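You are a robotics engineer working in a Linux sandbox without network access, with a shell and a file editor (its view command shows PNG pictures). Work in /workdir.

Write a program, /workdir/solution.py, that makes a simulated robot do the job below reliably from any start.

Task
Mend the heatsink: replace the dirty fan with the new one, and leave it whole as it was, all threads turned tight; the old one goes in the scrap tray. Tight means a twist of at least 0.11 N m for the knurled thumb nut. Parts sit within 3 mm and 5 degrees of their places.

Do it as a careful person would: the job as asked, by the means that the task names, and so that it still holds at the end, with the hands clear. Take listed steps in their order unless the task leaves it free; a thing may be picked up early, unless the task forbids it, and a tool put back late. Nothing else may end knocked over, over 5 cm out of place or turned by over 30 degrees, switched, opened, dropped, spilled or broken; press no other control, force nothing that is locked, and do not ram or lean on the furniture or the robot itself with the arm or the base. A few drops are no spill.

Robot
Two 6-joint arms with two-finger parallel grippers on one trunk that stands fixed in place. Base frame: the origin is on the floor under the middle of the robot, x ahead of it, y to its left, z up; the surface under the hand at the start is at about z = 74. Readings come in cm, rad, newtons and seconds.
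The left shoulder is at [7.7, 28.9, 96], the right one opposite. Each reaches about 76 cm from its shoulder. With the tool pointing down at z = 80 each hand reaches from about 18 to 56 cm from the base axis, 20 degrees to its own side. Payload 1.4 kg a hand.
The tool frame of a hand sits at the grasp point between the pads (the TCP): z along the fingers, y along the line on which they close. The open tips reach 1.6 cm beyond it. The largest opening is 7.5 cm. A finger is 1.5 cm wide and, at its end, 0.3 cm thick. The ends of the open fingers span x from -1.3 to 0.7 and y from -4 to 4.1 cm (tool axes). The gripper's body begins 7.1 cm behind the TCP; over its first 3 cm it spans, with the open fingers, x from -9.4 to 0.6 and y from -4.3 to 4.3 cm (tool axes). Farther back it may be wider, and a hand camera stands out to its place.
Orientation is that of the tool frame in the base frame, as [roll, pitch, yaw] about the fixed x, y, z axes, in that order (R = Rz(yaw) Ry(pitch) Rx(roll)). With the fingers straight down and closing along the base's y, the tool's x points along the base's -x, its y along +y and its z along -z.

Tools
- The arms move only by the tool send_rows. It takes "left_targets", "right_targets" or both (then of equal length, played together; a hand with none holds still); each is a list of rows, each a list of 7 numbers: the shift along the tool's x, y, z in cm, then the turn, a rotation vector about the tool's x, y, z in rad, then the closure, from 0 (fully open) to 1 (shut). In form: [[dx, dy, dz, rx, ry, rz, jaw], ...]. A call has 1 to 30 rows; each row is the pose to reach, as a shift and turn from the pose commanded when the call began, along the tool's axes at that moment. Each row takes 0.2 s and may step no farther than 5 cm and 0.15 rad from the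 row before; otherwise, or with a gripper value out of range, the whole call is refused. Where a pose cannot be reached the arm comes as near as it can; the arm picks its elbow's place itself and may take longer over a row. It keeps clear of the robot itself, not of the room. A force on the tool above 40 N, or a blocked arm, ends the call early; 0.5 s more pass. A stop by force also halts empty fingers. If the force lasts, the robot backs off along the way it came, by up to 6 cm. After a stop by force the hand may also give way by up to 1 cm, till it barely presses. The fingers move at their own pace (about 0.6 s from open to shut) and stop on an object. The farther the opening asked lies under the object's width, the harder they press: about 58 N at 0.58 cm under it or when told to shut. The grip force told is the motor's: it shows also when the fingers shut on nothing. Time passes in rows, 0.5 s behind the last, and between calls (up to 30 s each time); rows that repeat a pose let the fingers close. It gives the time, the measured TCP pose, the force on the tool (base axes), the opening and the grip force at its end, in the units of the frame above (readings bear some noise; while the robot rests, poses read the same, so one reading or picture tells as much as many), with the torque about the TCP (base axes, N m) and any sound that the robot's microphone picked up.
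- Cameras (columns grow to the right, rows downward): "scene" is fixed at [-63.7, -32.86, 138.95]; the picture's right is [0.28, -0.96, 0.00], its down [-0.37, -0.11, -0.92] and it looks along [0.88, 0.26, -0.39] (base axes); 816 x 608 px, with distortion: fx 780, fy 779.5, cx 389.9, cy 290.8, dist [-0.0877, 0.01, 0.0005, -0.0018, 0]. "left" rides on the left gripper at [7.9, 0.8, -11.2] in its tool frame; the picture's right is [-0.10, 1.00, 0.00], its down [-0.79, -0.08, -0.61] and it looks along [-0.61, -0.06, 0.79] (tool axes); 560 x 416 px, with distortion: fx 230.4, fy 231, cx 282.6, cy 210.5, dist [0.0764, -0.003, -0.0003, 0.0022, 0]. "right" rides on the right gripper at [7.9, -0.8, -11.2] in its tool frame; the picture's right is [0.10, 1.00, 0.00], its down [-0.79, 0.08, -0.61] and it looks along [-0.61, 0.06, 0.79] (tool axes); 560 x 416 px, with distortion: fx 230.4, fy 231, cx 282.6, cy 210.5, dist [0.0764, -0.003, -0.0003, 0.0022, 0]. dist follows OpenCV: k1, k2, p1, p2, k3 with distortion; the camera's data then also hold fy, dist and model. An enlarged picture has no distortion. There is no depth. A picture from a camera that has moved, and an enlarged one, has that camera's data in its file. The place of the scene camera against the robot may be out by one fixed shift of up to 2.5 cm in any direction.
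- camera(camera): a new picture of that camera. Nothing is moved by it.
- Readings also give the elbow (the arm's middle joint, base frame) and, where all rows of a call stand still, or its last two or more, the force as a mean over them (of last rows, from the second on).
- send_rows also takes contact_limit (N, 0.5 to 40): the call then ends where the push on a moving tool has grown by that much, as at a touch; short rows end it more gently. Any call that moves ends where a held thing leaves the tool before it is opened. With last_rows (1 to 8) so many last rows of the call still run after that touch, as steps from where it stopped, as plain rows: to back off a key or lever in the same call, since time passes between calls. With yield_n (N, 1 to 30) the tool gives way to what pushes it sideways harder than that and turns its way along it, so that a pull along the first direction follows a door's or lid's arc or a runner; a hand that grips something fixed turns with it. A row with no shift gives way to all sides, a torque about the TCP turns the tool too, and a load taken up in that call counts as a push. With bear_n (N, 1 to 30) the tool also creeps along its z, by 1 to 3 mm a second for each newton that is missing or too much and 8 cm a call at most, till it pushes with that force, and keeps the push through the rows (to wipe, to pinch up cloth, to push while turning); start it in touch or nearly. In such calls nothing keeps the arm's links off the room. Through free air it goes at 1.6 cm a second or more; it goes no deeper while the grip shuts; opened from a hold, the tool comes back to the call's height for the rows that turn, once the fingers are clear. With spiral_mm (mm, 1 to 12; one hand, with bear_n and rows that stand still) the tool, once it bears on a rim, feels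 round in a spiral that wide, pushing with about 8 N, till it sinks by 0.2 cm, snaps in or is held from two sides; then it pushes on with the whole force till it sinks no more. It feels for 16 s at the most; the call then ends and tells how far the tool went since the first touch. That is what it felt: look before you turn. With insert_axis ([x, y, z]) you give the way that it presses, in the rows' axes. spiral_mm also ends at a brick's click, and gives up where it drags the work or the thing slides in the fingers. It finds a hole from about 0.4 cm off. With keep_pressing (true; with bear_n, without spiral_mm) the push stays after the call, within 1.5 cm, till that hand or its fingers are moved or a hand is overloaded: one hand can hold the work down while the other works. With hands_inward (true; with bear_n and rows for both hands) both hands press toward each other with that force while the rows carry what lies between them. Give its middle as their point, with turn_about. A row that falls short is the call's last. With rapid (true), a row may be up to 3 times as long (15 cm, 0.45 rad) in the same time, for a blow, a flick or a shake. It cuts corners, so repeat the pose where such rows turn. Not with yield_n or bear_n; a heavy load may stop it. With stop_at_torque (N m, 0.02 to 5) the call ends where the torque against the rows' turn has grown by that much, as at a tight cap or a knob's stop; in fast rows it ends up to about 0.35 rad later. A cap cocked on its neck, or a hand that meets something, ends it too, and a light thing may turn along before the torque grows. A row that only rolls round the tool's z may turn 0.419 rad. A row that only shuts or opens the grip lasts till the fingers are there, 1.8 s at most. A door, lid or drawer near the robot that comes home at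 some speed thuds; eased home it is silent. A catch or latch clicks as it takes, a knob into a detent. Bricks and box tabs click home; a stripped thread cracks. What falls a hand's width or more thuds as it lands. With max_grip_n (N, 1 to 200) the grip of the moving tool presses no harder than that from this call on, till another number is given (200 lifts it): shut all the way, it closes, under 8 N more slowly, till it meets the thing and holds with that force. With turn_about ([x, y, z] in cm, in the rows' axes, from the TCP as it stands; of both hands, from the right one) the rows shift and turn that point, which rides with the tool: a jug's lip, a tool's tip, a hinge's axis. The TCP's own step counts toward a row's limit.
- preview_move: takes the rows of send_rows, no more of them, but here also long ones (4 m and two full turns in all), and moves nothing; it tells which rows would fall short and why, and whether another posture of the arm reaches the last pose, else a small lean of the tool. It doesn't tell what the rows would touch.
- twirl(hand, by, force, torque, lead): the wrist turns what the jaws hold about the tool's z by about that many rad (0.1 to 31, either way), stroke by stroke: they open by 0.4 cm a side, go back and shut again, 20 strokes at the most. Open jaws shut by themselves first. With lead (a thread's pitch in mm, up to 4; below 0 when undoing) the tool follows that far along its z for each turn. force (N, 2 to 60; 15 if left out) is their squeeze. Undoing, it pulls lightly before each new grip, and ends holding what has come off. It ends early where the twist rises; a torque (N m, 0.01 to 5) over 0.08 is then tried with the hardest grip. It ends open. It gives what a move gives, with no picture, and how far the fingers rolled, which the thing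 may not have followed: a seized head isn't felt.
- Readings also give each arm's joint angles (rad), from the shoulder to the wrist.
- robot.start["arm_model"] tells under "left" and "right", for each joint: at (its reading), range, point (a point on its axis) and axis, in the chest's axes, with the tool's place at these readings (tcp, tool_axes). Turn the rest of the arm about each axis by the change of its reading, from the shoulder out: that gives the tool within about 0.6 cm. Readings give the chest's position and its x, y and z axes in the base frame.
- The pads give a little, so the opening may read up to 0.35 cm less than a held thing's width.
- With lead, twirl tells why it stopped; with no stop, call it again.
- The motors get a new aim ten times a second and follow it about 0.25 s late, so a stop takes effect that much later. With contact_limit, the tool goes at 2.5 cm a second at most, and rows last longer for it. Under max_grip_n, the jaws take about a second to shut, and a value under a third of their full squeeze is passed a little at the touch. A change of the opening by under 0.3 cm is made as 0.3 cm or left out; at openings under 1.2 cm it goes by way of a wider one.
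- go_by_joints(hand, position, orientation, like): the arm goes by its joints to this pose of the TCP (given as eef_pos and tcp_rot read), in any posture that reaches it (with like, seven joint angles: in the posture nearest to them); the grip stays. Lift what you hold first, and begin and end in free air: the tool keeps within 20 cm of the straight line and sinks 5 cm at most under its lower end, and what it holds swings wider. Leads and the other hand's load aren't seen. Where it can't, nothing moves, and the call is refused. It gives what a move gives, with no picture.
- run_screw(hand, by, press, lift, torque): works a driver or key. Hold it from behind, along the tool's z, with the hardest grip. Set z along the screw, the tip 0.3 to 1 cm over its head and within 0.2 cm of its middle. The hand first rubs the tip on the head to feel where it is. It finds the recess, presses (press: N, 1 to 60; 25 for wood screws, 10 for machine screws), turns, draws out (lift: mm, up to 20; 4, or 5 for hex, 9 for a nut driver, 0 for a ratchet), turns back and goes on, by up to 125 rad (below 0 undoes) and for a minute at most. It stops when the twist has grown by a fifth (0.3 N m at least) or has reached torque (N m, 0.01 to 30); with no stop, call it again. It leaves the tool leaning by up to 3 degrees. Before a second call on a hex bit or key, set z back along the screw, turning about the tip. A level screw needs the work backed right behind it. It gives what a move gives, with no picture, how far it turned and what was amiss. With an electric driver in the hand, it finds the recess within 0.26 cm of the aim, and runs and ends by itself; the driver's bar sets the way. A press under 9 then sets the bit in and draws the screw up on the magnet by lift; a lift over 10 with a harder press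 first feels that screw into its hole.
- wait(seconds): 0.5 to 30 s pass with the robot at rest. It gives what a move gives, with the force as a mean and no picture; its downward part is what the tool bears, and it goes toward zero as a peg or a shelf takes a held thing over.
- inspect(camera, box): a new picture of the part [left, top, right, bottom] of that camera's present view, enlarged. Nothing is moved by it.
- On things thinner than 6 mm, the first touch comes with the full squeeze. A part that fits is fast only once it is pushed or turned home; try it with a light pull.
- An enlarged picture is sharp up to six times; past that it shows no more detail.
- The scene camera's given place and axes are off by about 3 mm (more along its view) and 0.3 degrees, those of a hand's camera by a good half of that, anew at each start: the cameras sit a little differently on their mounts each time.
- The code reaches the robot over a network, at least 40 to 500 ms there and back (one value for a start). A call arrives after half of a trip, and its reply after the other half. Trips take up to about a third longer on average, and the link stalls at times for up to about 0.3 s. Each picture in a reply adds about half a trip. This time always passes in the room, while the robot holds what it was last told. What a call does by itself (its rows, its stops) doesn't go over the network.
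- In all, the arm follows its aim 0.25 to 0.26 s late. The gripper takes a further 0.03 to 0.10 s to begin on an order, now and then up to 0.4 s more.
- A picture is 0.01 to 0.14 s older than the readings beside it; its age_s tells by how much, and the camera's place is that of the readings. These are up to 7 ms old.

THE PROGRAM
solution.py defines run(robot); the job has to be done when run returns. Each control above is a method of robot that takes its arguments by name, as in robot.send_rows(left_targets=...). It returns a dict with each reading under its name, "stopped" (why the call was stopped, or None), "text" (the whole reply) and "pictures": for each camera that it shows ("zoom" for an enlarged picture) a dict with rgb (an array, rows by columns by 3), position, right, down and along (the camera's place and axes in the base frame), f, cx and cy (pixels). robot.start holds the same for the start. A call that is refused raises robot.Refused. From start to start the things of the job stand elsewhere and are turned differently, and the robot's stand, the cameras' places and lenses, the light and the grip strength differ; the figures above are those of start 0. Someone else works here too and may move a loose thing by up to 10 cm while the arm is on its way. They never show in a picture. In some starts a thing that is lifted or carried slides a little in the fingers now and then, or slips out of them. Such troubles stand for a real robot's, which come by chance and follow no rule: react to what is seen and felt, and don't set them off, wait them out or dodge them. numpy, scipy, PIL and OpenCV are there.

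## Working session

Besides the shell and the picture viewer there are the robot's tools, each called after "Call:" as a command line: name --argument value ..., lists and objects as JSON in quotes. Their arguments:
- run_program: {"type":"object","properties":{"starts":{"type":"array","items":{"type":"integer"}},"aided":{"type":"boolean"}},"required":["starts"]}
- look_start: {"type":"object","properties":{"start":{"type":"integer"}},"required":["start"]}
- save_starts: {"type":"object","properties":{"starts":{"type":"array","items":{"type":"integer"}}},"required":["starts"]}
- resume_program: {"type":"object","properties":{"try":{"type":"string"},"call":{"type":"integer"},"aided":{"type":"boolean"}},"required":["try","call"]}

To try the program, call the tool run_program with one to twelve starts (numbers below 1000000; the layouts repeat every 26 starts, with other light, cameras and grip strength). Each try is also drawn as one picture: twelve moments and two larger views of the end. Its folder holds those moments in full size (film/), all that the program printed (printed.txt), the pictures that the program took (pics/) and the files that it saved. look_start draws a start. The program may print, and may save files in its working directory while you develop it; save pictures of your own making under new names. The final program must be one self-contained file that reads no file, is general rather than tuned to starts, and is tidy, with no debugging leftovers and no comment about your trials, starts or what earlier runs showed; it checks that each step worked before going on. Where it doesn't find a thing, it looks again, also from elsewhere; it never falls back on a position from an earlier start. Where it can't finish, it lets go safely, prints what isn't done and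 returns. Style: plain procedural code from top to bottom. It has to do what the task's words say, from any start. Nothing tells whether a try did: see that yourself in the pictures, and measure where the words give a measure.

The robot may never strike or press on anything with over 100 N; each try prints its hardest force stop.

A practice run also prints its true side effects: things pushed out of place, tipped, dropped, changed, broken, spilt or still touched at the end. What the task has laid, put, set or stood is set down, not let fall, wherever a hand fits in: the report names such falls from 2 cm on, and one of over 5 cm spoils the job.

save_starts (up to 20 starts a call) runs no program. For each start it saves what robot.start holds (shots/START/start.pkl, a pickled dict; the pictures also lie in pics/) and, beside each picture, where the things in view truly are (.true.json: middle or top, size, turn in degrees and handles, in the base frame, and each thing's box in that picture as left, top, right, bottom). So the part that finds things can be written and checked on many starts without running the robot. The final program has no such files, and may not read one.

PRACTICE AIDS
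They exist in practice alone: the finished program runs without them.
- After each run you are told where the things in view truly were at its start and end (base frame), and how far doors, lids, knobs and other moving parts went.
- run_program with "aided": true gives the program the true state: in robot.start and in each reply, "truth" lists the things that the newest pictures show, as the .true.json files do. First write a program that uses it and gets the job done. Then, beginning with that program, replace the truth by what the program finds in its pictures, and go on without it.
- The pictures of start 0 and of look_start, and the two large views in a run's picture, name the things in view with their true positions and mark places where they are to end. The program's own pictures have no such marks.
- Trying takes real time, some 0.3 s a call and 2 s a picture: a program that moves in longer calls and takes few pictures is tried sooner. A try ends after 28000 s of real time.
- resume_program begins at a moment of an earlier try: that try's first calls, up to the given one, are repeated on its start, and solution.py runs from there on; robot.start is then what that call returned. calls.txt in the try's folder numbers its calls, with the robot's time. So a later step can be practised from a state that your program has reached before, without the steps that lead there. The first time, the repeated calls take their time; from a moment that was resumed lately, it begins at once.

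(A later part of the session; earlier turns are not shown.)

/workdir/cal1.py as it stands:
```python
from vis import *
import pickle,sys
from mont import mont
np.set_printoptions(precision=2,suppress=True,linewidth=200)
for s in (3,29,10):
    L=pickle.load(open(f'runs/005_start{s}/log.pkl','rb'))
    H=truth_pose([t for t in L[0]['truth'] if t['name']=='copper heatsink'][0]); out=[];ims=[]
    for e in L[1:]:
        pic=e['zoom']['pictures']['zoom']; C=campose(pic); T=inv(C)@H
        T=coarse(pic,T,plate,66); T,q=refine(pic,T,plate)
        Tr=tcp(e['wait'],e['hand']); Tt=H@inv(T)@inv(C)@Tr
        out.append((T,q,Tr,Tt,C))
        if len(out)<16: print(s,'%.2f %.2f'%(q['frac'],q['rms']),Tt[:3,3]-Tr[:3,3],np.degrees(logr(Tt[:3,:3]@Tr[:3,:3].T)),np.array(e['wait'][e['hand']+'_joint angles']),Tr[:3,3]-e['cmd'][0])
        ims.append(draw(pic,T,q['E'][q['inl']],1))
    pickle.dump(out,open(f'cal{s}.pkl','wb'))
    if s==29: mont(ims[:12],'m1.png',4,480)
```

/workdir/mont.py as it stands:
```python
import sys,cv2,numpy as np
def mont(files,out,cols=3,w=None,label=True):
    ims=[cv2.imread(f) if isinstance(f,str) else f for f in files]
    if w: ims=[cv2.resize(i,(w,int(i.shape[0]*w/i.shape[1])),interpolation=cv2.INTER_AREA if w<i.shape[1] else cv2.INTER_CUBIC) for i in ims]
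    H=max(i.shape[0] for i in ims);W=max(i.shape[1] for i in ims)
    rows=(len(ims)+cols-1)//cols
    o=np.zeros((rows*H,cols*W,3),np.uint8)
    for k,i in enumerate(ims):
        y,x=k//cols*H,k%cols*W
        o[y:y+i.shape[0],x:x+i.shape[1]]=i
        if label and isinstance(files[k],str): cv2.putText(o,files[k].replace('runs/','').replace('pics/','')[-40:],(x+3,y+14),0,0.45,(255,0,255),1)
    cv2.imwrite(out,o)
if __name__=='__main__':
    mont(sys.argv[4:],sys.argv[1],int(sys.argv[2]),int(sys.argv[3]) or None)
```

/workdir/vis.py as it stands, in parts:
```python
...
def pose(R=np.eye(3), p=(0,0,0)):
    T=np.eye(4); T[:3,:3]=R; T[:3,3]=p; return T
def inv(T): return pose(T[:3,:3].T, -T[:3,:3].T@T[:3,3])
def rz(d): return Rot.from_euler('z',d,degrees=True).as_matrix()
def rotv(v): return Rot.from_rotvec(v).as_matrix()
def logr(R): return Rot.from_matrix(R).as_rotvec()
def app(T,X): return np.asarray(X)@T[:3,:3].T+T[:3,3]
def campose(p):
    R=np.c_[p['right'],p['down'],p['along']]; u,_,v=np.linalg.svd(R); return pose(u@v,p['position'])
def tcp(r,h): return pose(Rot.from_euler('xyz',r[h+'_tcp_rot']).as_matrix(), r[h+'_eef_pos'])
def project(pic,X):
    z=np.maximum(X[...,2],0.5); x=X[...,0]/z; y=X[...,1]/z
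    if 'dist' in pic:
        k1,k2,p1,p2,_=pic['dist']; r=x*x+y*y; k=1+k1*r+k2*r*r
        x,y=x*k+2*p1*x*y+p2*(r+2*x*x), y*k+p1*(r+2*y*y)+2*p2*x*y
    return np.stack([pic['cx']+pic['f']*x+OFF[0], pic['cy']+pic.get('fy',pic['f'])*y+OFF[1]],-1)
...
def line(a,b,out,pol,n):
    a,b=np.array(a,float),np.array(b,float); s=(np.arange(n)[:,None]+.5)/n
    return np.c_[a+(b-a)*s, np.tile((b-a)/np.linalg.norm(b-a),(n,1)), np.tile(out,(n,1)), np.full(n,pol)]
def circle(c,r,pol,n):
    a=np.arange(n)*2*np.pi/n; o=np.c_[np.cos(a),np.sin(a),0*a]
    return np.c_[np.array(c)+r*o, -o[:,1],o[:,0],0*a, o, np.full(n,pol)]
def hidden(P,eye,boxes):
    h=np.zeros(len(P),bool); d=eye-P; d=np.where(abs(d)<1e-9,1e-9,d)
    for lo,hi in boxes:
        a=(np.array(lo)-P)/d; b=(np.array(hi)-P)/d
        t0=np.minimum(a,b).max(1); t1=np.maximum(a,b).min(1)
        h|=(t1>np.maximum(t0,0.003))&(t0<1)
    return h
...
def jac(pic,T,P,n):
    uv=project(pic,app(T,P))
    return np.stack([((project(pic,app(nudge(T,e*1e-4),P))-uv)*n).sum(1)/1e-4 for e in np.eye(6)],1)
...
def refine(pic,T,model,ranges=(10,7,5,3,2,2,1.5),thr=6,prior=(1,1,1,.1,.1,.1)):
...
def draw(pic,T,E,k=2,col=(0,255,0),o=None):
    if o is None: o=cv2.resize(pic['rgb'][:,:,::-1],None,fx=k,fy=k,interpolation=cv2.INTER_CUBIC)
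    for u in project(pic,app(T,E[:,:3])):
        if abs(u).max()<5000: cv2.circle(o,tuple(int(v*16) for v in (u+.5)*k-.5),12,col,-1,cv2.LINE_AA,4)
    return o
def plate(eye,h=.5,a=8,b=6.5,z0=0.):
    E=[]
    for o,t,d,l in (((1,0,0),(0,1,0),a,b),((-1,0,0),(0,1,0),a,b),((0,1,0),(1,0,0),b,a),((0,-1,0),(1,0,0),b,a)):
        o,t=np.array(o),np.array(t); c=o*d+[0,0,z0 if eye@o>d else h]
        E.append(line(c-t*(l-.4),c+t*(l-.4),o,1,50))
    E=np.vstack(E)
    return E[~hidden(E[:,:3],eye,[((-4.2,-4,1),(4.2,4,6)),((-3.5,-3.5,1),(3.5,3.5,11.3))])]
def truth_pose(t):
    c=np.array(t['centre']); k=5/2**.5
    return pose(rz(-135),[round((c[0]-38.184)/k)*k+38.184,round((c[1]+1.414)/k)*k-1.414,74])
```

View /workdir/m1.png

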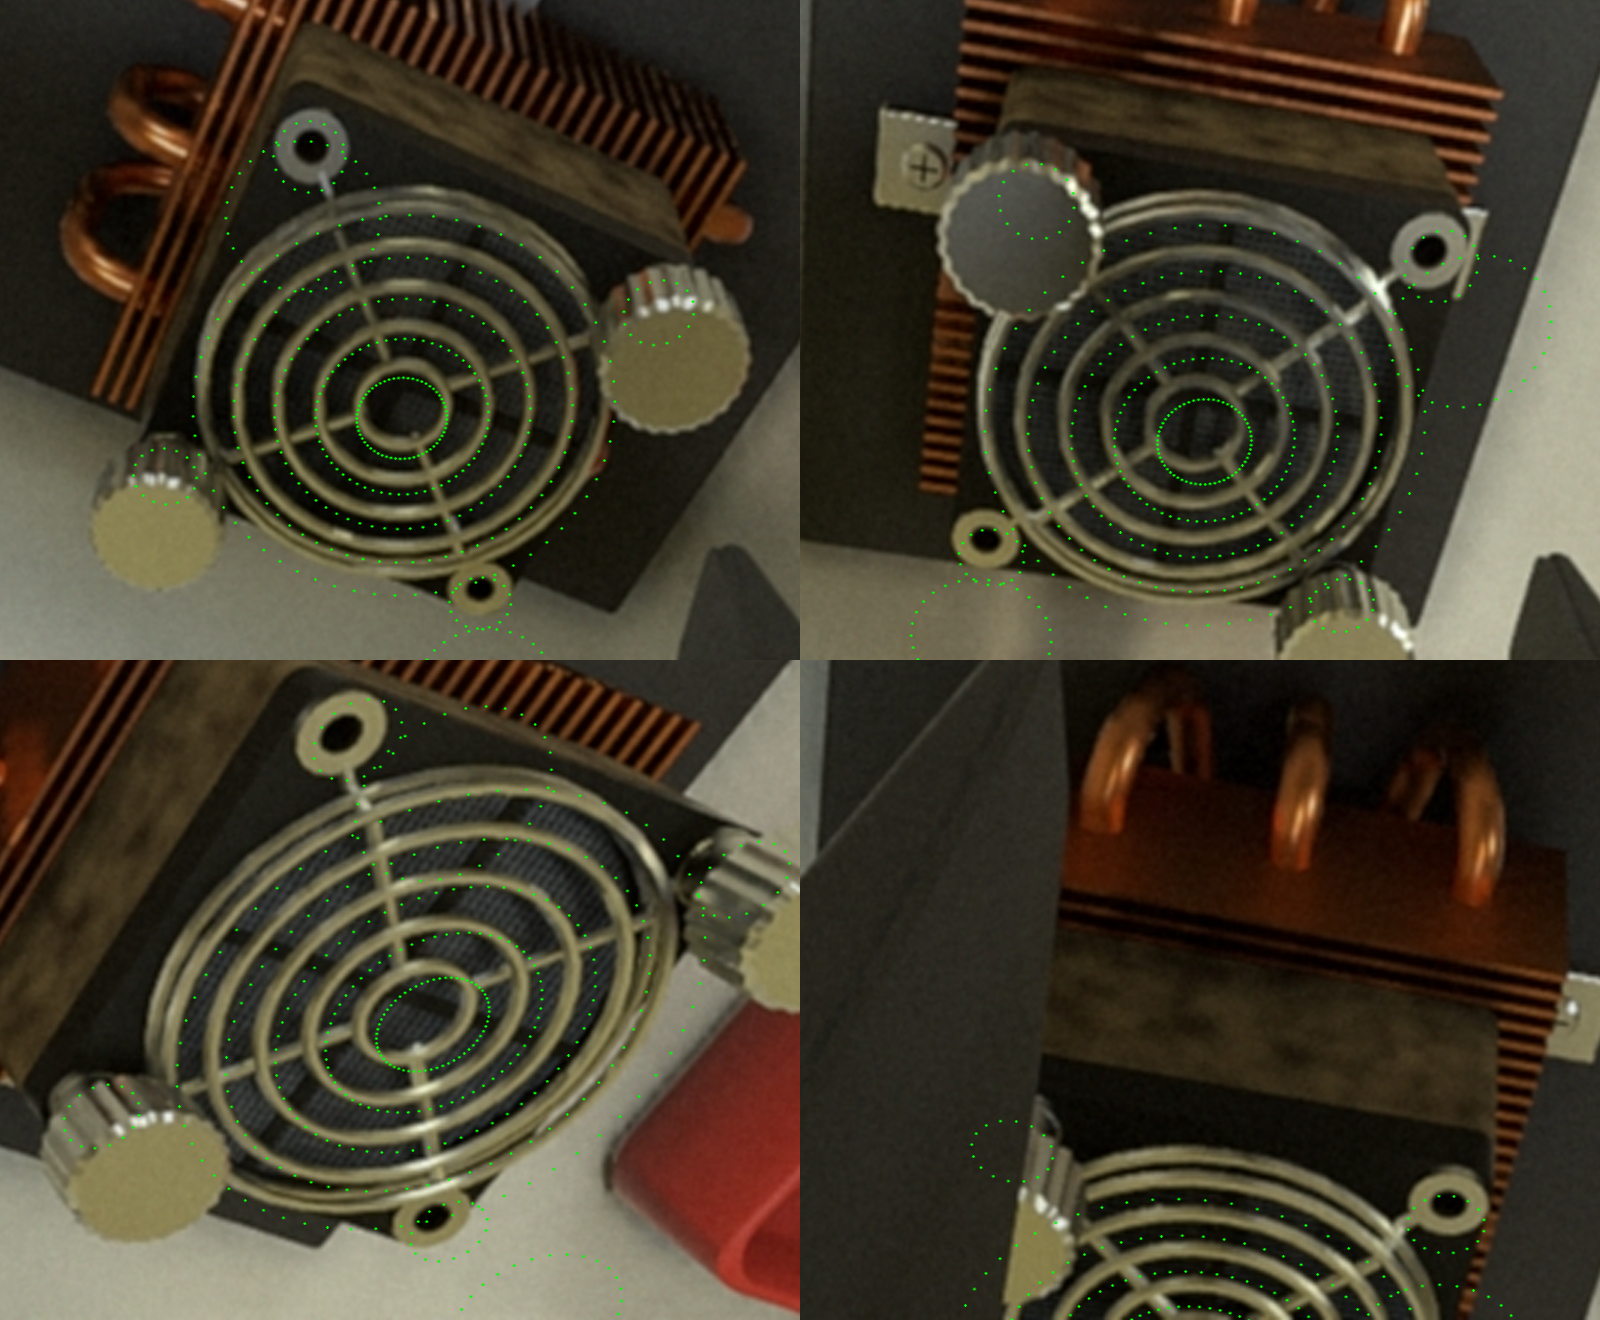

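```bash
cd /workdir; cat > ba1.py <<'E'
from vis import *
import vis,pickle
from scipy.optimize import least_squares
from mont import mont
np.set_printoptions(precision=3,suppress=True,linewidth=200)
G=dict(h=.55,z0=.03,a=8,b=6.5,ze=9.12,ro=.45,ri=.22,rn=.87,zn=11.1,zr=9.45,r1=.58,r2=1.12,r3=1.65,r4=2.2,ox=0,oy=0)
def full(eye,G):
    E=[]
    a,b=G['a'],G['b']
    for o,t,d,l in (((1,0,0),(0,1,0),a,6.5),((-1,0,0),(0,1,0),a,6.5),((0,1,0),(1,0,0),b,8),((0,-1,0),(1,0,0),b,8)):
        o,t=np.array(o),np.array(t); c=o*d+[0,0,G['z0'] if eye@o>d else G['h']]
        E.append(line(c-t*(l-.4),c+t*(l-.4),o,1,50))
    E=np.vstack(E); v=~hidden(E[:,:3],eye,[((-4.2,-4,1),(4.2,4,6)),((-3.5,-3.5,1),(3.5,3.5,11.3))])
    F=np.vstack([circle((x,-x,G['ze']),G[k],p,16) for x in (-2.5,2.5) for k,p in (('ro',-1),('ri',1))])
    w=(F[:,9]==1)|(((eye-F[:,:3])*F[:,6:9]).sum(1)<1)
    N=np.vstack([circle((x,x,G['zn']),G['rn'],0,30) for x in (-2.5,2.5)]); u=((eye-N[:,:3])*N[:,6:9]).sum(1)<0
    A=np.vstack([E,F,N]); return np.c_[A,np.arange(len(A))],np.r_[v,w,u]
def model(eye):
    A,v=full(eye,G); return A[v]
if __name__=='__main__':
  views=[]
  for s in (3,29,10):
    L=pickle.load(open(f'runs/005_start{s}/log.pkl','rb')); C=pickle.load(open(f'cal{s}.pkl','rb'))
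    for i,(e,c) in enumerate(zip(L[1:],C)):
        if c[1]['frac']>.85: views.append(dict(s=s,i=i,pic=e['zoom']['pictures']['zoom'],T=c[0]))
  keys=['h','z0','a','b','ze','ro','ri','rn','zn','ox','oy']; sig=np.array([1,1,.002,.05,.05,1,1,1,.05,3,3])
  g0=np.array([G[k] for k in keys])
  for it in range(6):
    Hs=np.diag(1/sig**2)*.04; bs=Hs@(g0-np.array([G[k] for k in keys])); rs=[]
    for v in views:
        v['T'],q=refine(v['pic'],v['T'],model,ranges=(7,5,3,2,1.5) if it<3 else (2,1.5)); v['q']=q
        if q['frac']<.7: continue
        m=q['inl']; idx=q['E'][m,10].astype(int); eye=inv(v['T'])[:3,3]; n=q['nrm'][m]
        f=lambda G:(( q['q'][m]-project(v['pic'],app(v['T'],full(eye,G)[0][idx,:3]))-[G['ox']-OX[0],G['oy']-OX[1]])*n).sum(1)
        OX=[G['ox'],G['oy']]; r=f(G); Jg=np.stack([(r-f({**G,k:G[k]+1e-4}))/1e-4 for k in keys],1); Jp=jac(v['pic'],v['T'],q['E'][m,:3],n)
        P=np.eye(len(r))-Jp@np.linalg.solve(Jp.T@Jp+np.eye(6)*1e-3,Jp.T); Hs+=Jg.T@P@Jg; bs+=Jg.T@P@r; rs.append(r)
    Hs[-1,-1]+=1e6;Hs[-2,-2]+=1e6
    dx=np.linalg.solve(Hs,bs)
    for k,d in zip(keys,dx): G[k]+=d
    print(len(rs),np.concatenate(rs).std(),{k:round(float(G[k]),3) for k in keys})
  pickle.dump((G,[{k:v[k] for k in ('s','i','T','q')} for v in views]),open('ba1.pkl','wb'))
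E
time python3 ba1.py
```

```text
96 0.22178387329521784 {'h': 0.612, 'z0': 0.154, 'a': 8.001, 'b': 6.503, 'ze': 9.117, 'ro': 0.455, 'ri': 0.214, 'rn': 0.871, 'zn': 11.102, 'ox': -0.0, 'oy': 0.0}
102 0.22566951584718556 {'h': 0.698, 'z0': 0.252, 'a': 7.996, 'b': 6.5, 'ze': 9.112, 'ro': 0.46, 'ri': 0.211, 'rn': 0.869, 'zn': 11.107, 'ox': -0.0, 'oy': 0.0}
109 0.21573483687598496 {'h': 0.797, 'z0': 0.325, 'a': 7.988, 'b': 6.492, 'ze': 9.113, 'ro': 0.462, 'ri': 0.21, 'rn': 0.869, 'zn': 11.105, 'ox': 0.0, 'oy': 0.0}
107 0.203549838137225 {'h': 0.869, 'z0': 0.352, 'a': 7.985, 'b': 6.487, 'ze': 9.12, 'ro': 0.464, 'ri': 0.211, 'rn': 0.875, 'zn': 11.098, 'ox': 0.0, 'oy': 0.0}
106 0.2027013913428268 {'h': 0.928, 'z0': 0.375, 'a': 7.988, 'b': 6.488, 'ze': 9.133, 'ro': 0.466, 'ri': 0.21, 'rn': 0.889, 'zn': 11.085, 'ox': 0.0, 'oy': 0.0}
107 0.20011208350977785 {'h': 0.962, 'z0': 0.388, 'a': 7.993, 'b': 6.491, 'ze': 9.147, 'ro': 0.465, 'ri': 0.21, 'rn': 0.903, 'zn': 11.071, 'ox': 0.0, 'oy': 0.0}
real	0m10.835s
user	0m10.857s
sys	0m0.127s
```

```bash
cd /workdir; sed -i "s/G=dict(h=.55,z0=.03,a=8,b=6.5,ze=9.12,ro=.45,ri=.22,rn=.87/G=dict(h=1.0,z0=.4,a=8,b=6.5,ze=9.14,ro=.465,ri=.21,rn=.9/; s/range(6):/range(8):/" ba1.py; sed -i 's/def plate(eye,h=.5,a=8,b=6.5,z0=0.)/def plate(eye,h=1.,a=8,b=6.5,z0=0.4)/' vis.py; python3 cal1.py >/dev/null; python3 ba1.py; cat > look1.py <<'E'
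from ba1 import *
G,V=pickle.load(open('ba1.pkl','rb'))
L=pickle.load(open('runs/005_start29/log.pkl','rb'))
ims=[]
for v in V:
  if v['s']==29 and v['i'] in (4,6,9,19):
    pic=L[v['i']+1]['zoom']['pictures']['zoom']; T=v['T']
    E=np.vstack([circle((0,0,9.4),r,0,60) for r in (.6,1.15,1.7,2.25)]+[circle((0,0,9.7),2.75,0,60),v['q']['E'][:,:10]])
    o=draw(pic,T,E,3); c=(project(pic,app(T,[0,0,9]))*3).astype(int)
    y=min(max(c[1]-330,0),o.shape[0]-660); x=min(max(c[0]-400,0),o.shape[1]-800); ims.append(o[y:y+660,x:x+800])
mont(ims,'m1.png',2)
print(np.array([v['q']['frac'] for v in V]).round(2))
E
python3 look1.py
```

```text
110 0.20606672719760435 {'h': 1.0, 'z0': 0.392, 'a': 7.993, 'b': 6.492, 'ze': 9.159, 'ro': 0.464, 'ri': 0.211, 'rn': 0.909, 'zn': 11.081, 'ox': 0.0, 'oy': 0.0}
112 0.19290796046043726 {'h': 0.997, 'z0': 0.391, 'a': 7.993, 'b': 6.491, 'ze': 9.165, 'ro': 0.464, 'ri': 0.211, 'rn': 0.913, 'zn': 11.075, 'ox': 0.0, 'oy': 0.0}
113 0.19082488687359767 {'h': 0.998, 'z0': 0.392, 'a': 7.993, 'b': 6.491, 'ze': 9.167, 'ro': 0.464, 'ri': 0.211, 'rn': 0.914, 'zn': 11.073, 'ox': 0.0, 'oy': 0.0}
113 0.19048189093750498 {'h': 0.998, 'z0': 0.393, 'a': 7.993, 'b': 6.491, 'ze': 9.168, 'ro': 0.464, 'ri': 0.211, 'rn': 0.914, 'zn': 11.072, 'ox': 0.0, 'oy': 0.0}
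112 0.18991004207755677 {'h': 0.999, 'z0': 0.394, 'a': 7.993, 'b': 6.491, 'ze': 9.168, 'ro': 0.464, 'ri': 0.211, 'rn': 0.914, 'zn': 11.072, 'ox': 0.0, 'oy': 0.0}
112 0.190406948369564 {'h': 0.998, 'z0': 0.394, 'a': 7.993, 'b': 6.491, 'ze': 9.168, 'ro': 0.464, 'ri': 0.211, 'rn': 0.914, 'zn': 11.072, 'ox': 0.0, 'oy': 0.0}
112 0.19030468361120786 {'h': 0.998, 'z0': 0.394, 'a': 7.993, 'b': 6.491, 'ze': 9.168, 'ro': 0.464, 'ri': 0.211, 'rn': 0.914, 'zn': 11.072, 'ox': 0.0, 'oy': 0.0}
112 0.19004530546237652 {'h': 0.999, 'z0': 0.394, 'a': 7.993, 'b': 6.491, 'ze': 9.168, 'ro': 0.464, 'ri': 0.211, 'rn': 0.914, 'zn': 11.072, 'ox': 0.0, 'oy': 0.0}
[0.69 0.83 0.86 0.78 0.91 0.89 0.98 0.97 0.96 0.88 0.87 0.88 0.95 0.95 0.95 0.86 0.87 0.92 0.98 0.89 0.82 0.99 0.98 0.79 0.96 0.93 0.88 0.97 0.88 0.91 1.   0.94 0.9  0.89 0.92 0.99 0.9  0.93 0.96
 0.71 0.82 0.91 0.81 0.91 0.9  0.98 0.98 0.96 0.9  0.88 0.9  0.93 0.95 0.85 0.88 0.84 0.96 0.87 0.98 0.98 0.79 0.97 0.92 0.9  0.93 0.79 0.92 0.99 0.91 0.88 0.93 0.84 0.92 0.98 0.89 0.89 0.95 0.71
 0.85 0.92 0.81 0.95 0.93 0.93 0.98 0.86 0.98 0.91 0.93 0.91 0.89 0.89 0.92 0.84 0.74 0.94 0.96 0.84 0.79 0.98 0.94 0.93 0.8  0.85 0.99 0.83 0.94 0.94 0.92 0.92 0.9  0.93 0.95]
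```

View /workdir/m1.png

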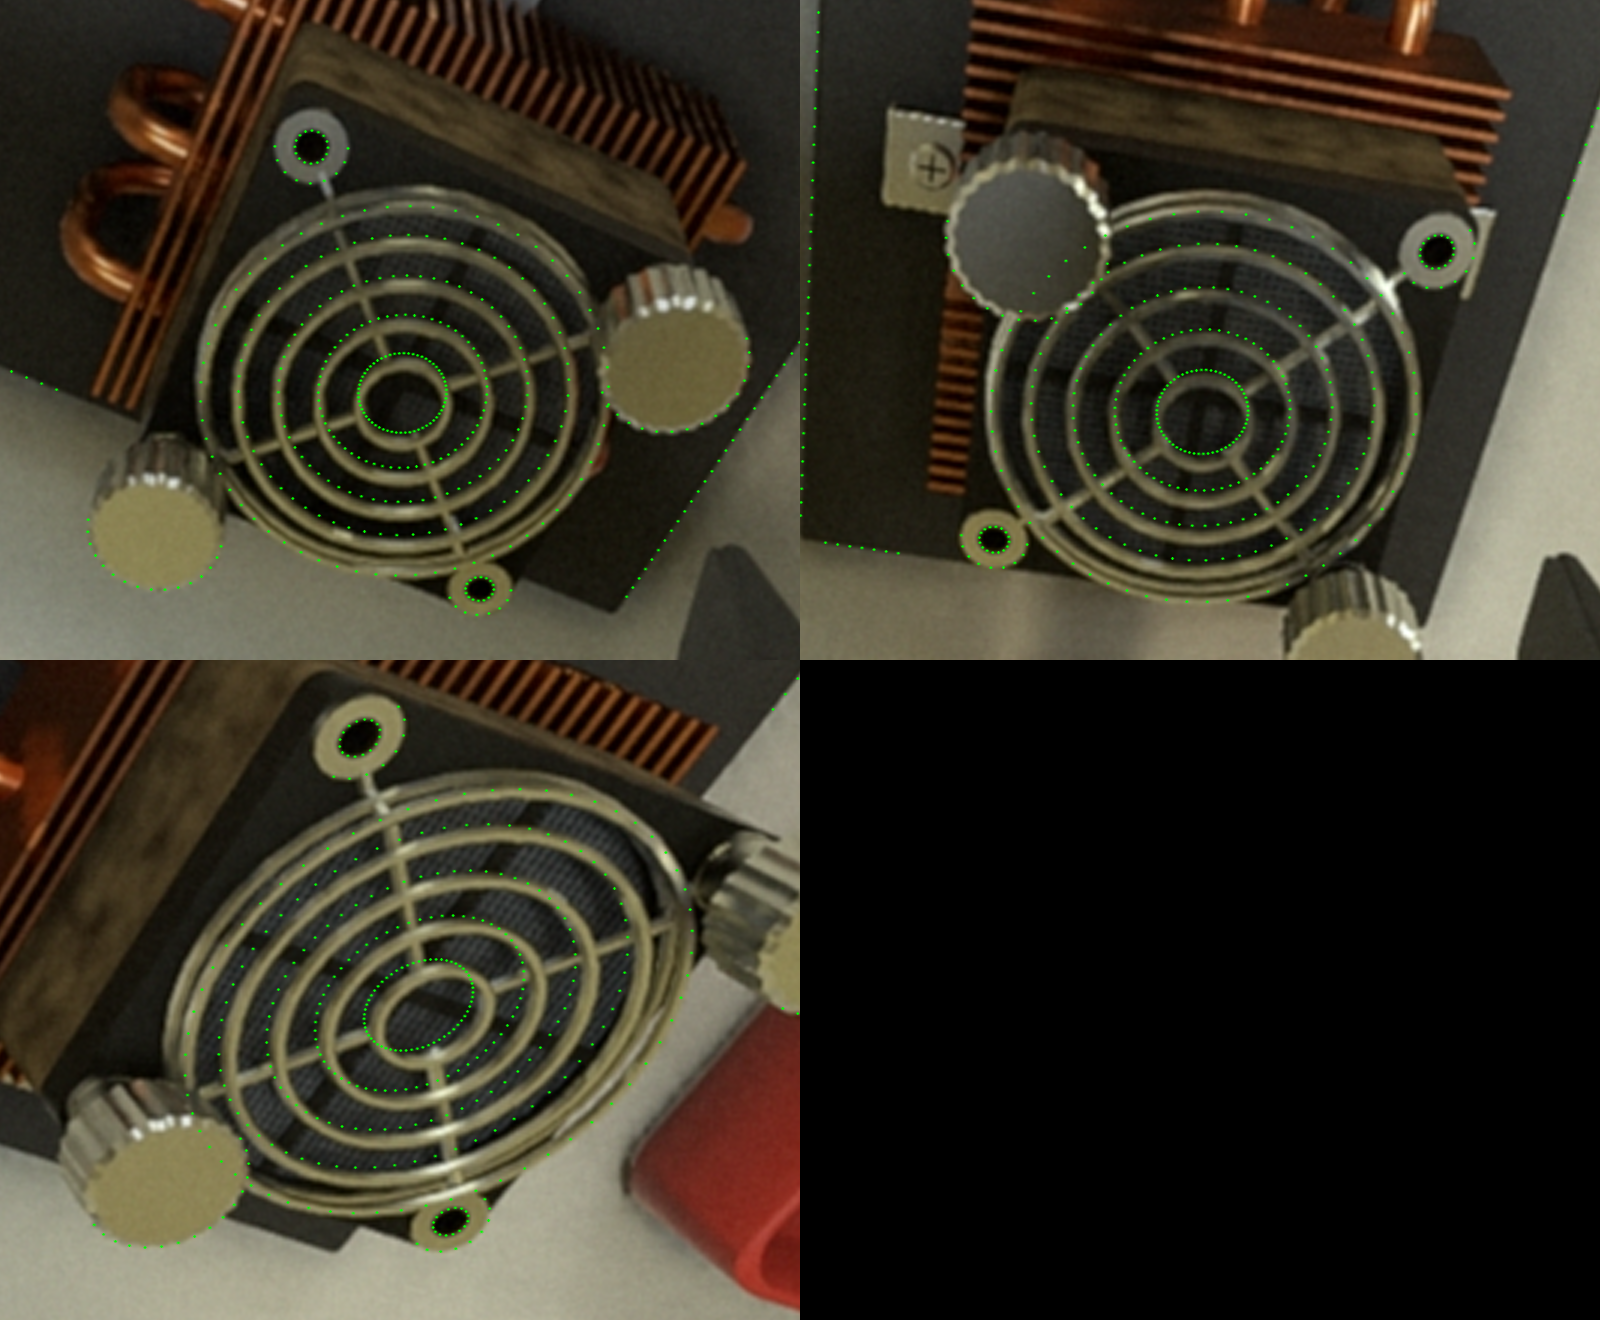

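```bash
cd /workdir; cat > kin.py <<'E'
from vis import *
def fk(m,q):
    T=pose(p=(0,0,96)); ax=[];pt=[]
    for i in (0,1,3,4,5,6):
        a=np.array(m['axis'][i]); a/=np.linalg.norm(a); p=np.array(m['point'][i])
        ax.append(T[:3,:3]@a); pt.append(app(T,p))
        R=rotv(a*(q[len(ax)-1]-m['at'][i])); T=T@pose(R,p-R@p)
    u,_,v=np.linalg.svd(np.array(m['tool_axes']).T)
    return T@pose(u@v,m['tcp']),np.array(ax),np.array(pt)
def jacq(m,q):
    T,ax,pt=fk(m,q); return T,np.vstack([np.cross(ax,T[:3,3]-pt).T,ax.T]),ax,pt
def diff(A,B): return np.r_[A[:3,3]-B[:3,3],logr(A[:3,:3]@B[:3,:3].T)]
def ik(m,T,q):
    q=np.array(q,float)
    for _ in range(20):
        F,J,_,_=jacq(m,q); e=diff(T,F); q=q+np.linalg.solve(J,e)
        if abs(e).max()<1e-6: break
    return q
def q6(r,h): return np.array(r[h+'_joint angles'])[[0,1,3,4,5,6]]
E
cat > cal2.py <<'E'
from kin import *
import pickle,sys
np.set_printoptions(precision=2,suppress=True,linewidth=200)
G,V=pickle.load(open('ba1.pkl','rb'))
for s in (3,29,10):
    L=pickle.load(open(f'runs/005_start{s}/log.pkl','rb')); h=L[1]['hand']; m=L[0]['arm_model'][h]
    H=truth_pose([t for t in L[0]['truth'] if t['name']=='copper heatsink'][0]); D=[]
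    for v in V:
        if v['s']!=s or v['q']['frac']<.85: continue
        e=L[v['i']+1]; pic=e['zoom']['pictures']['zoom']; C=campose(pic); Tr=tcp(e['zoom'],h) if h+'_eef_pos' in e['zoom'] else tcp(e['wait'],h)
        q=ik(m,Tr,q6(e['wait'],h)); qc=ik(m,pose(e['cmd'][1],e['cmd'][0]),q)
        X=inv(Tr)@C
        Tt=H@inv(v['T'])@inv(X); qt=ik(m,Tt,q)
        D.append((q,qt-q,qc-q,q-q6(e['wait'],h),diff(Tt,Tr),X))
        if s==int(sys.argv[1]): print(v['i'],q,np.degrees(qt-q),np.degrees(qc-q),diff(Tt,Tr)[:3])
    print(s,'ik-read',np.degrees(np.array([d[3] for d in D]).mean(0)),np.degrees(np.array([d[3] for d in D]).std(0)),'mount std',np.array([diff(d[5],D[0][5]) for d in D]).std(0)*100)
    print('mean',np.degrees(np.array([d[1] for d in D]).mean(0)),'std',np.degrees(np.array([d[1] for d in D]).std(0)))
E
python3 cal2.py 29
```

```text
3 ik-read [-0.01  0.01  0.   -0.01 -0.   -0.  ] [0.04 0.06 0.09 0.08 0.03 0.05] mount std [2.51 2.66 1.75 0.11 0.07 0.05]
mean [-0.92  0.72 -0.84  1.38 -0.23  1.23] std [0.21 0.27 0.49 0.18 0.27 0.25]
2 [ 0.65  0.58  1.36  1.31  1.56 -1.57] [-0.22  0.89 -0.58  0.86 -0.05  1.86] [-0.04  0.35 -0.18  0.22  0.39 -0.25] [-0.18 -0.3  -0.29]
4 [0.6  0.67 1.05 1.45 1.63 1.05] [-1.01  0.95 -0.9   1.   -0.52  0.96] [-0.12  0.42 -0.37  0.47  0.19  0.02] [ 0.31 -0.43 -0.21]
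5 [ 0.63  0.64  1.29  1.15  1.57 -1.1 ] [-0.61  1.3  -1.26  1.56 -0.13  1.62] [ 0.14 -0.35  0.13 -0.27 -0.44 -0.19] [-0.07 -0.49 -0.38]
6 [ 0.62  0.82  0.94  1.36  1.59 -0.26] [-0.7   1.8  -2.43  1.94 -0.64  1.28] [-0.19  0.48 -0.44  0.44  0.34  0.19] [ 0.1  -0.23 -0.27]
7 [ 0.44  0.53  1.33  1.22  1.6  -0.15] [-0.89  1.34 -1.41  1.39 -0.88  1.14] [-0.05 -0.27  0.09 -0.17 -0.07 -0.08] [ 0.06 -0.24 -0.23]
9 [0.35 0.33 1.68 1.23 1.56 0.9 ] [-1.    0.89 -0.67  0.55 -0.56  0.96] [-0.19  0.19 -0.17  0.26 -0.34 -0.06] [ 0.28 -0.24 -0.13]
10 [ 0.57  0.7   1.17  1.35  1.55 -0.44] [-0.89  1.51 -1.82  1.45 -0.46  1.35] [ 0.01  0.36 -0.23  0.37 -0.47 -0.16] [ 0.19 -0.31 -0.2 ]
11 [ 0.66  0.5   1.49  1.08  1.55 -1.2 ] [-0.65  1.2  -0.98  1.39 -0.22  1.51] [ 0.15 -0.38  0.26 -0.08  0.15 -0.  ] [-0.08 -0.49 -0.38]
13 [ 0.67  0.43  1.46  1.12  1.56 -1.51] [-0.53  0.95 -0.53  1.18 -0.13  1.58] [ 0.15  0.25 -0.24 -0.14 -0.12 -0.33] [-0.14 -0.54 -0.46]
14 [0.52 0.27 1.65 1.15 1.65 0.96] [-1.15  0.72 -0.3   0.66 -0.72  0.72] [-0.08 -0.52  0.41 -0.08  0.29  0.14] [ 0.14 -0.4  -0.22]
16 [0.43 0.16 1.84 1.07 1.62 1.18] [-1.21  0.71 -0.24  0.59 -0.77  0.74] [-0.28  0.3  -0.26 -0.19  0.11 -0.  ] [ 0.13 -0.39 -0.2 ]
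17 [ 0.51  0.69  1.08  1.35  1.68 -0.58] [-0.61  1.55 -2.01  1.74 -0.32  1.7 ] [ 0.14  0.21  0.03  0.15  0.23 -0.13] [ 0.02 -0.26 -0.21]
18 [0.51 0.52 1.42 1.23 1.58 0.74] [-1.23  1.   -0.82  0.92 -0.46  0.96] [ 0.13 -0.43 -0.07 -0.   -0.2   0.11] [ 0.32 -0.5  -0.21]
21 [0.43 0.26 1.74 1.06 1.61 1.02] [-1.08  0.9  -0.45  0.71 -0.72  0.84] [-0.23 -0.3   0.13 -0.07  0.21  0.06] [ 0.15 -0.35 -0.25]
22 [0.45 0.35 1.62 1.21 1.58 1.09] [-1.34  0.81 -0.58  0.69 -0.44  0.9 ] [ 0.15  0.35 -0.35  0.47 -0.25  0.35] [ 0.35 -0.52 -0.16]
24 [0.46 0.3  1.69 1.11 1.65 0.98] [-1.25  0.84 -0.49  0.76 -0.73  0.8 ] [-0.1  -0.29 -0.05 -0.07  0.17 -0.03] [ 0.18 -0.44 -0.2 ]
25 [0.5  0.49 1.33 1.29 1.61 0.02] [-1.11  1.06 -1.    1.07 -0.71  1.09] [ 0.1   0.17 -0.14  0.25 -0.27 -0.04] [ 0.14 -0.39 -0.19]
27 [0.79 0.54 1.44 1.08 1.62 0.57] [-1.06  1.05 -0.78  1.17 -0.56  0.82] [-0.2   0.38 -0.35 -0.1   0.25  0.15] [ 0.24 -0.46 -0.3 ]
29 [0.56 0.39 1.66 1.1  1.62 0.85] [-1.16  0.85 -0.6   0.85 -0.6   0.79] [-0.23  0.29  0.23 -0.28  0.02 -0.3 ] [ 0.22 -0.41 -0.17]
30 [ 0.59  0.34  1.56  1.15  1.55 -0.74] [-0.93  1.11 -0.83  1.17 -0.51  1.24] [ 0.2  -0.2  -0.34  0.37 -0.32 -0.26] [-0.02 -0.43 -0.29]
31 [0.57 0.44 1.42 1.17 1.54 1.05] [-1.01  0.81 -0.42  0.88 -0.51  0.85] [-0.07  0.27 -0.27  0.07  0.1   0.18] [ 0.21 -0.47 -0.29]
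33 [0.49 0.33 1.7  1.11 1.55 1.22] [-1.13  0.72 -0.35  0.8  -0.56  0.83] [-0.23 -0.27  0.17 -0.28  0.2   0.01] [ 0.17 -0.45 -0.19]
34 [0.42 0.44 1.48 1.12 1.56 0.16] [-0.89  1.05 -0.99  1.1  -0.86  1.04] [-0.11  0.32 -0.32  0.25  0.14  0.08] [ 0.07 -0.23 -0.17]
35 [ 0.65  0.66  1.13  1.33  1.53 -1.47] [-0.47  1.05 -1.04  1.46  0.05  1.75] [ 0.15  0.33 -0.05  0.26 -0.31 -0.28] [-0.11 -0.53 -0.29]
36 [ 0.6   0.74  0.92  1.5   1.5  -1.28] [-0.14  1.17 -1.39  1.48  0.09  1.94] [-0.17  0.57 -0.45  0.55 -0.33  0.01] [-0.2  -0.24 -0.21]
37 [0.8  0.25 1.69 1.2  1.66 1.17] [-1.57  0.52  0.19  0.47 -0.36  0.66] [ 0.09 -0.38  0.18 -0.11  0.16  0.03] [ 0.39 -0.66 -0.32]
39 [0.45 0.53 1.4  1.25 1.53 0.89] [-1.1   0.95 -0.87  0.88 -0.45  1.02] [ 0.01  0.31 -0.09  0.37 -0.16 -0.17] [ 0.33 -0.43 -0.17]
40 [0.23 0.43 1.76 1.05 1.5  0.68] [-1.07  1.16 -1.2   0.96 -0.67  1.04] [-0.13  0.18  0.43 -0.59 -0.76 -0.33] [ 0.31 -0.26 -0.07]
41 [0.36 0.52 1.32 1.23 1.55 0.03] [-1.03  1.46 -1.68  1.49 -0.89  1.17] [ 0.04  0.06 -0.05  0.07  0.19 -0.11] [ 0.17 -0.29 -0.16]
42 [0.38 0.34 1.67 1.16 1.54 1.12] [-1.28  0.8  -0.48  0.73 -0.52  0.99] [ 0.09 -0.58  0.32 -0.39 -0.2   0.03] [ 0.24 -0.49 -0.17]
43 [0.67 0.33 1.57 1.17 1.54 0.36] [-1.07  1.   -0.64  1.01 -0.55  0.88] [ 0.02 -0.26 -0.09  0.24  0.27 -0.4 ] [ 0.17 -0.38 -0.23]
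29 ik-read [ 0.02  0.   -0.03  0.02 -0.01  0.  ] [0.05 0.05 0.06 0.07 0.04 0.05] mount std [2.89 1.8  1.55 0.07 0.06 0.06]
mean [-0.95  1.04 -0.89  1.06 -0.5   1.13] std [0.32 0.28 0.55 0.37 0.26 0.36]
10 ik-read [-0.01 -0.01  0.01  0.01 -0.01 -0.02] [0.04 0.07 0.12 0.08 0.04 0.06] mount std [6.32 7.48 1.61 0.06 0.04 0.06]
mean [ 1.2  -0.77  0.83 -0.89  2.26  0.68] std [0.3  0.37 0.7  0.38 0.13 0.26]
```

```bash
cd /workdir; cat > cal3.py <<'E'
from kin import *
import pickle,sys
from scipy.optimize import least_squares
np.set_printoptions(precision=2,suppress=True,linewidth=200)
G,V=pickle.load(open('ba1.pkl','rb'))
def grav(m,q):
    T,ax,pt=fk(m,q); ms=[(1.0,(pt[1]+pt[2])/2),(1.0,(pt[2]+pt[3])/2),(.5,pt[3]),(1.2,pt[5])]
    t=np.zeros(6)
    for j in range(6):
        for k,(mm,c) in enumerate(ms):
            if k+1>=j or k==3: t[j]+=ax[j]@np.cross(c-pt[j],[0,0,-9.8*mm])/100
    return t
for s in (3,29,10):
    L=pickle.load(open(f'runs/005_start{s}/log.pkl','rb')); h=L[1]['hand']; m=L[0]['arm_model'][h]
    H=truth_pose([t for t in L[0]['truth'] if t['name']=='copper heatsink'][0]); D=[]
    for v in V:
        if v['s']!=s or v['q']['frac']<.85: continue
        e=L[v['i']+1]; pic=e['zoom']['pictures']['zoom']; C=campose(pic); Tr=tcp(e['wait'],h)
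        q=ik(m,Tr,q6(e['wait'],h)); qc=ik(m,pose(e['cmd'][1],e['cmd'][0]),q)
        D.append(dict(q=q,qc=qc,C=C,Tr=Tr,T=v['T'],W=np.linalg.cholesky(v['q']['H']).T,J=jacq(m,q)[1],g=grav(m,q)))
    for name,use in (('world',[2]),('world+off',[0,2]),('off',[0]),('off+mount',[0,1]),('off+mount+world',[0,1,2]),('off+mount+grav',[0,1,3]),('off+mount+grav+back',[0,1,3,4]),('off+mount+grav+lin',[0,1,3,5]),('off+mount+gain',[0,1,6]),('off+mount+gain+back',[0,1,6,4]),('all',[0,1,2,3,4,6])):
        def res(x,full=False):
            P=np.zeros((7,6)); P[use]=x.reshape(-1,6); out=[];E=[]
            for d in D:
                dq=np.radians(P[0]+P[3]*d['g']+P[4]*np.tanh(np.degrees(d['qc']-d['q'])/.1)+P[5]*np.degrees(d['qc']-d['q'])+P[6]*(d['q']-D[0]['q'])); t=d['J']@dq
                Tt=pose(rotv(t[3:])@d['Tr'][:3,:3],d['Tr'][:3,3]+t[:3])
                Ct=Tt@pose(rotv(np.radians(P[1,3:])),P[1,:3])@inv(d['Tr'])@d['C']
                Hh=H@pose(rotv(np.radians(P[2,3:])),P[2,:3])
                e=inv(d['T'])@inv(Ct)@Hh; e=np.r_[e[:3,3],logr(e[:3,:3])]
                e2=diff(Hh@inv(d['T'])@inv(Ct)@Tt,Tt); e2[3:]*=57.3; E.append(e2)
                out.append(e2/[.02,.02,.02,.07,.07,.07])
            return np.array(E) if full else np.r_[np.concatenate(out),x/2]
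        r=least_squares(res,np.zeros(6*len(use)),loss='soft_l1'); E=res(r.x,True)
        print(s,name,'rms mm/deg',np.sqrt((E**2).mean(0))*[10,10,10,1,1,1]); 
        if name in('off+mount+grav+back','off+mount+gain+back','all'): print(r.x.reshape(-1,6))
E
python3 cal3.py
```

```text
3 world rms mm/deg [1.53 1.63 0.89 0.31 0.28 0.15]
3 world+off rms mm/deg [1.08 1.36 0.22 0.23 0.24 0.13]
3 off rms mm/deg [1.45 1.39 0.54 0.23 0.26 0.14]
3 off+mount rms mm/deg [0.71 0.91 0.6  0.24 0.21 0.13]
3 off+mount+world rms mm/deg [0.46 0.77 0.21 0.22 0.21 0.12]
3 off+mount+grav rms mm/deg [0.56 0.89 0.49 0.25 0.17 0.13]
3 off+mount+grav+back rms mm/deg [0.34 0.72 0.5  0.25 0.17 0.08]
[[-0.78  0.92 -2.46  0.88 -0.29  0.65]
 [-0.04 -0.14 -0.15  0.17  0.15  0.73]
 [-0.   -0.03  0.39  0.85 -1.2  -0.  ]
 [-0.15 -0.02  0.01 -0.03 -0.01 -0.02]]
3 off+mount+grav+lin rms mm/deg [0.38 0.73 0.5  0.25 0.17 0.08]
3 off+mount+gain rms mm/deg [0.72 0.8  0.53 0.24 0.19 0.13]
3 off+mount+gain+back rms mm/deg [0.59 0.49 0.56 0.24 0.18 0.1 ]
[[-0.8   0.6   0.11  0.33 -0.26  1.01]
 [-0.07 -0.17 -0.36  0.12  0.15  0.36]
 [-0.49 -0.67 -0.46 -1.    0.56  0.03]
 [-0.15 -0.03  0.    0.02 -0.01 -0.04]]
3 all rms mm/deg [0.28 0.4  0.19 0.2  0.17 0.05]
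[[-0.66 -0.15  0.09  1.5  -0.92  1.07]
 [-0.04 -0.16 -0.17  0.2   0.08  0.73]
 [ 0.59 -0.6  -0.21 -0.84 -0.82 -0.27]
 [-0.    0.09 -0.03  0.95  0.06  0.  ]
 [-0.13 -0.02  0.   -0.02 -0.07 -0.02]
 [-0.04 -0.52  0.02 -0.28 -0.16 -0.01]]
29 world rms mm/deg [2.32 2.07 0.98 0.41 0.2  0.17]
29 world+off rms mm/deg [1.11 1.18 0.3  0.22 0.17 0.13]
29 off rms mm/deg [1.32 1.7  0.68 0.29 0.17 0.14]
29 off+mount rms mm/deg [0.81 1.03 0.59 0.16 0.15 0.13]
29 off+mount+world rms mm/deg [0.54 0.79 0.26 0.12 0.14 0.13]
29 off+mount+grav rms mm/deg [0.62 1.   0.43 0.18 0.09 0.13]
29 off+mount+grav+back rms mm/deg [0.35 0.71 0.41 0.18 0.06 0.07]
[[-0.77  0.82 -3.99  1.09 -0.31  0.63]
 [-0.23  0.04  0.14 -0.23  0.18  0.69]
 [-0.   -0.03  0.64  0.56 -0.5   0.  ]
 [-0.16 -0.02  0.01 -0.06 -0.02 -0.02]]
29 off+mount+grav+lin rms mm/deg [0.35 0.76 0.41 0.18 0.07 0.08]
29 off+mount+gain rms mm/deg [0.82 0.95 0.51 0.17 0.1  0.13]
29 off+mount+gain+back rms mm/deg [0.65 0.66 0.49 0.17 0.09 0.08]
[[-0.78  0.56 -0.11  0.6  -0.3   0.99]
 [-0.24  0.01 -0.07 -0.28  0.19  0.29]
 [-0.25 -0.6  -0.41 -0.74  0.45  0.03]
 [-0.15 -0.05 -0.03 -0.06 -0.03 -0.05]]
29 all rms mm/deg [0.29 0.33 0.21 0.12 0.06 0.06]
[[-0.32  0.11 -1.06  1.55 -0.84  1.4 ]
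 [-0.23 -0.    0.2  -0.17  0.12  0.41]
 [ 0.48 -0.77 -0.29 -0.71 -0.7  -0.02]
 [-0.    0.06  0.16  0.94  0.2   0.  ]
 [-0.14 -0.02  0.01 -0.05 -0.05 -0.01]
 [ 0.04 -0.17  0.08 -0.04 -0.51 -0.  ]]
10 world rms mm/deg [2.15 1.29 1.57 0.23 0.24 0.14]
10 world+off rms mm/deg [1.58 1.27 0.35 0.15 0.17 0.11]
10 off rms mm/deg [2.   1.65 0.67 0.12 0.19 0.11]
10 off+mount rms mm/deg [0.65 0.8  0.37 0.1  0.19 0.11]
10 off+mount+world rms mm/deg [0.42 0.73 0.3  0.12 0.16 0.11]
10 off+mount+grav rms mm/deg [0.65 0.78 0.27 0.11 0.12 0.11]
10 off+mount+grav+back rms mm/deg [0.42 0.41 0.28 0.11 0.11 0.05]
[[ 1.19 -0.91 -0.64 -0.66  2.18  0.26]
 [ 0.23  0.09 -0.02 -0.12 -0.03 -0.4 ]
 [-0.    0.05  0.15  0.99  1.29  0.  ]
 [-0.17 -0.03 -0.04 -0.06 -0.08 -0.01]]
10 off+mount+grav+lin rms mm/deg [0.43 0.38 0.24 0.12 0.11 0.05]
10 off+mount+gain rms mm/deg [0.58 0.85 0.28 0.12 0.13 0.11]
10 off+mount+gain+back rms mm/deg [0.44 0.48 0.3  0.11 0.12 0.05]
[[ 1.19 -0.37  0.08 -0.55  2.29 -0.26]
 [ 0.24  0.05  0.   -0.09 -0.02 -0.91]
 [ 0.06  0.29 -0.02 -0.44 -0.72  0.01]
 [-0.17 -0.04 -0.05 -0.06 -0.08 -0.01]]
10 all rms mm/deg [0.24 0.33 0.22 0.08 0.08 0.05]
[[ 0.   -0.4  -0.7  -0.5   2.11  0.15]
 [ 0.21  0.11  0.14 -0.14 -0.04  0.09]
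 [-0.71 -0.45 -0.71 -0.72 -0.39  0.61]
 [ 0.    0.09  0.12  1.13  0.48  0.  ]
 [-0.14 -0.03 -0.03 -0.04 -0.05 -0.01]
 [ 0.   -0.03  0.21  0.03 -1.11  0.01]]
```

```bash
cd /workdir; cat > head.py <<'E'
import pickle
def down(yaw, tx=0, ty=0):
    return Rot.from_rotvec([tx,ty,0],degrees=True).as_matrix() @ rz(yaw) @ np.diag([-1., 1, -1])
def zoom_at(robot,hand,Tr,X,pts):
    p0=robot.start['pictures'][hand]
    uv=project(p0,app(inv(Tr@X),pts))
    return robot.inspect(camera=hand, box=[int(v) for v in (*np.maximum(uv.min(0),0), *np.minimum(uv.max(0),[560,416]))])
def goto(robot,hand,T):
    return robot.go_by_joints(hand=hand,position=T[:3,3].tolist(),orientation=Rot.from_matrix(T[:3,:3]).as_euler('xyz').tolist())
def row(A,B,jaw):
    D=inv(A)@B; return [*map(float,D[:3,3]),*map(float,logr(D[:3,:3])),float(jaw)]
def cube(c,a,b=None,h=None): return np.array(c)+np.array([[x*a,y*(b or a),z*(h or a)] for x in(-1,1) for y in (-1,1) for z in (-1,1)])
E
cat > exp.py <<'E'
def run(robot):
    th = {t['name']: t for t in robot.start['truth']}
    H = truth_pose(th['copper heatsink']); h=H[:3,3]
    hand = 'right' if h[1] < 0 else 'left'; other = 'left' if hand == 'right' else 'right'; sg = 1 if hand == 'right' else -1
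    m=robot.start['arm_model'][hand]; X=inv(tcp(robot.start,hand))@campose(robot.start['pictures'][hand])
    log = dict(start=robot.start,hand=hand,steps=[],shots=[])
    goto(robot,other,pose(down(0),[30, sg*35, 100]))
    C=pose(down(45*sg),h+[0,0,15]); r=goto(robot,hand,C); qc=ik(m,C,q6(r,hand)); q0=qc.copy()
    rng=np.random.default_rng(0)
    seq=[np.full(6,v) for v in list(np.arange(0,1.01,.1))+list(np.arange(.9,-1.01,-.1))+list(np.arange(-.8,.41,.2))]+[rng.uniform(-.8,.8,6) for _ in range(40)]
    for k,s in enumerate(seq):
        qc=q0+np.radians(s*[.6,1,-1,1,1,1]); N=fk(m,qc)[0]
        r=robot.send_rows(**{hand+'_targets':[row(C,N,0)]}); C=N
        w=robot.wait(seconds=.5); z=zoom_at(robot,hand,tcp(w,hand),X,cube(h+[0,0,3],8,8,3)) if k<50 else None
        w2=robot.wait(seconds=2)
        log['steps'].append(dict(qc=qc,C=C,r=r,w=w,z=z,w2=w2))
    def shot(name,T,pts,jaw=None):
        r=goto(robot,hand,T)
        if jaw is not None: r=robot.send_rows(**{hand+'_targets':[[0,0,0,0,0,0,jaw]]*4})
        log['shots'].append(dict(name=name,r=r,z=zoom_at(robot,hand,tcp(r,hand),X,pts)))
    T=pose(down(0),h+[-10,sg*-18,16])
    for jaw in (0,.2,.5,.75,1): shot('fingers',T,app(T,cube([0,0,-1],1.5,5,3)),jaw)
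    f=np.array(th['new fan']['centre'])
    for k in (-1,0,1):
        y=(th['new fan']['yaw']+45)%90-45+90*k+sg*30
        try: shot('fan',pose(down(y),f+[0,0,7]),cube(f,3.6,3.6,1.3),0)
        except robot.Refused: pass
    f=np.array(th['ribbed parts rest']['centre'])
    for y in (-45,45):
        try: shot('rest',pose(down(y),f+[0,0,10]),cube(f,8,8,1),0)
        except robot.Refused: pass
    pickle.dump(log, open('log.pkl', 'wb'))
E
cat > mk.sh <<'E'
(cat vis.py; grep -v "^from vis" kin.py; cat head.py exp.py) > solution.py
E
sh mk.sh
```

```text
(no output)
```

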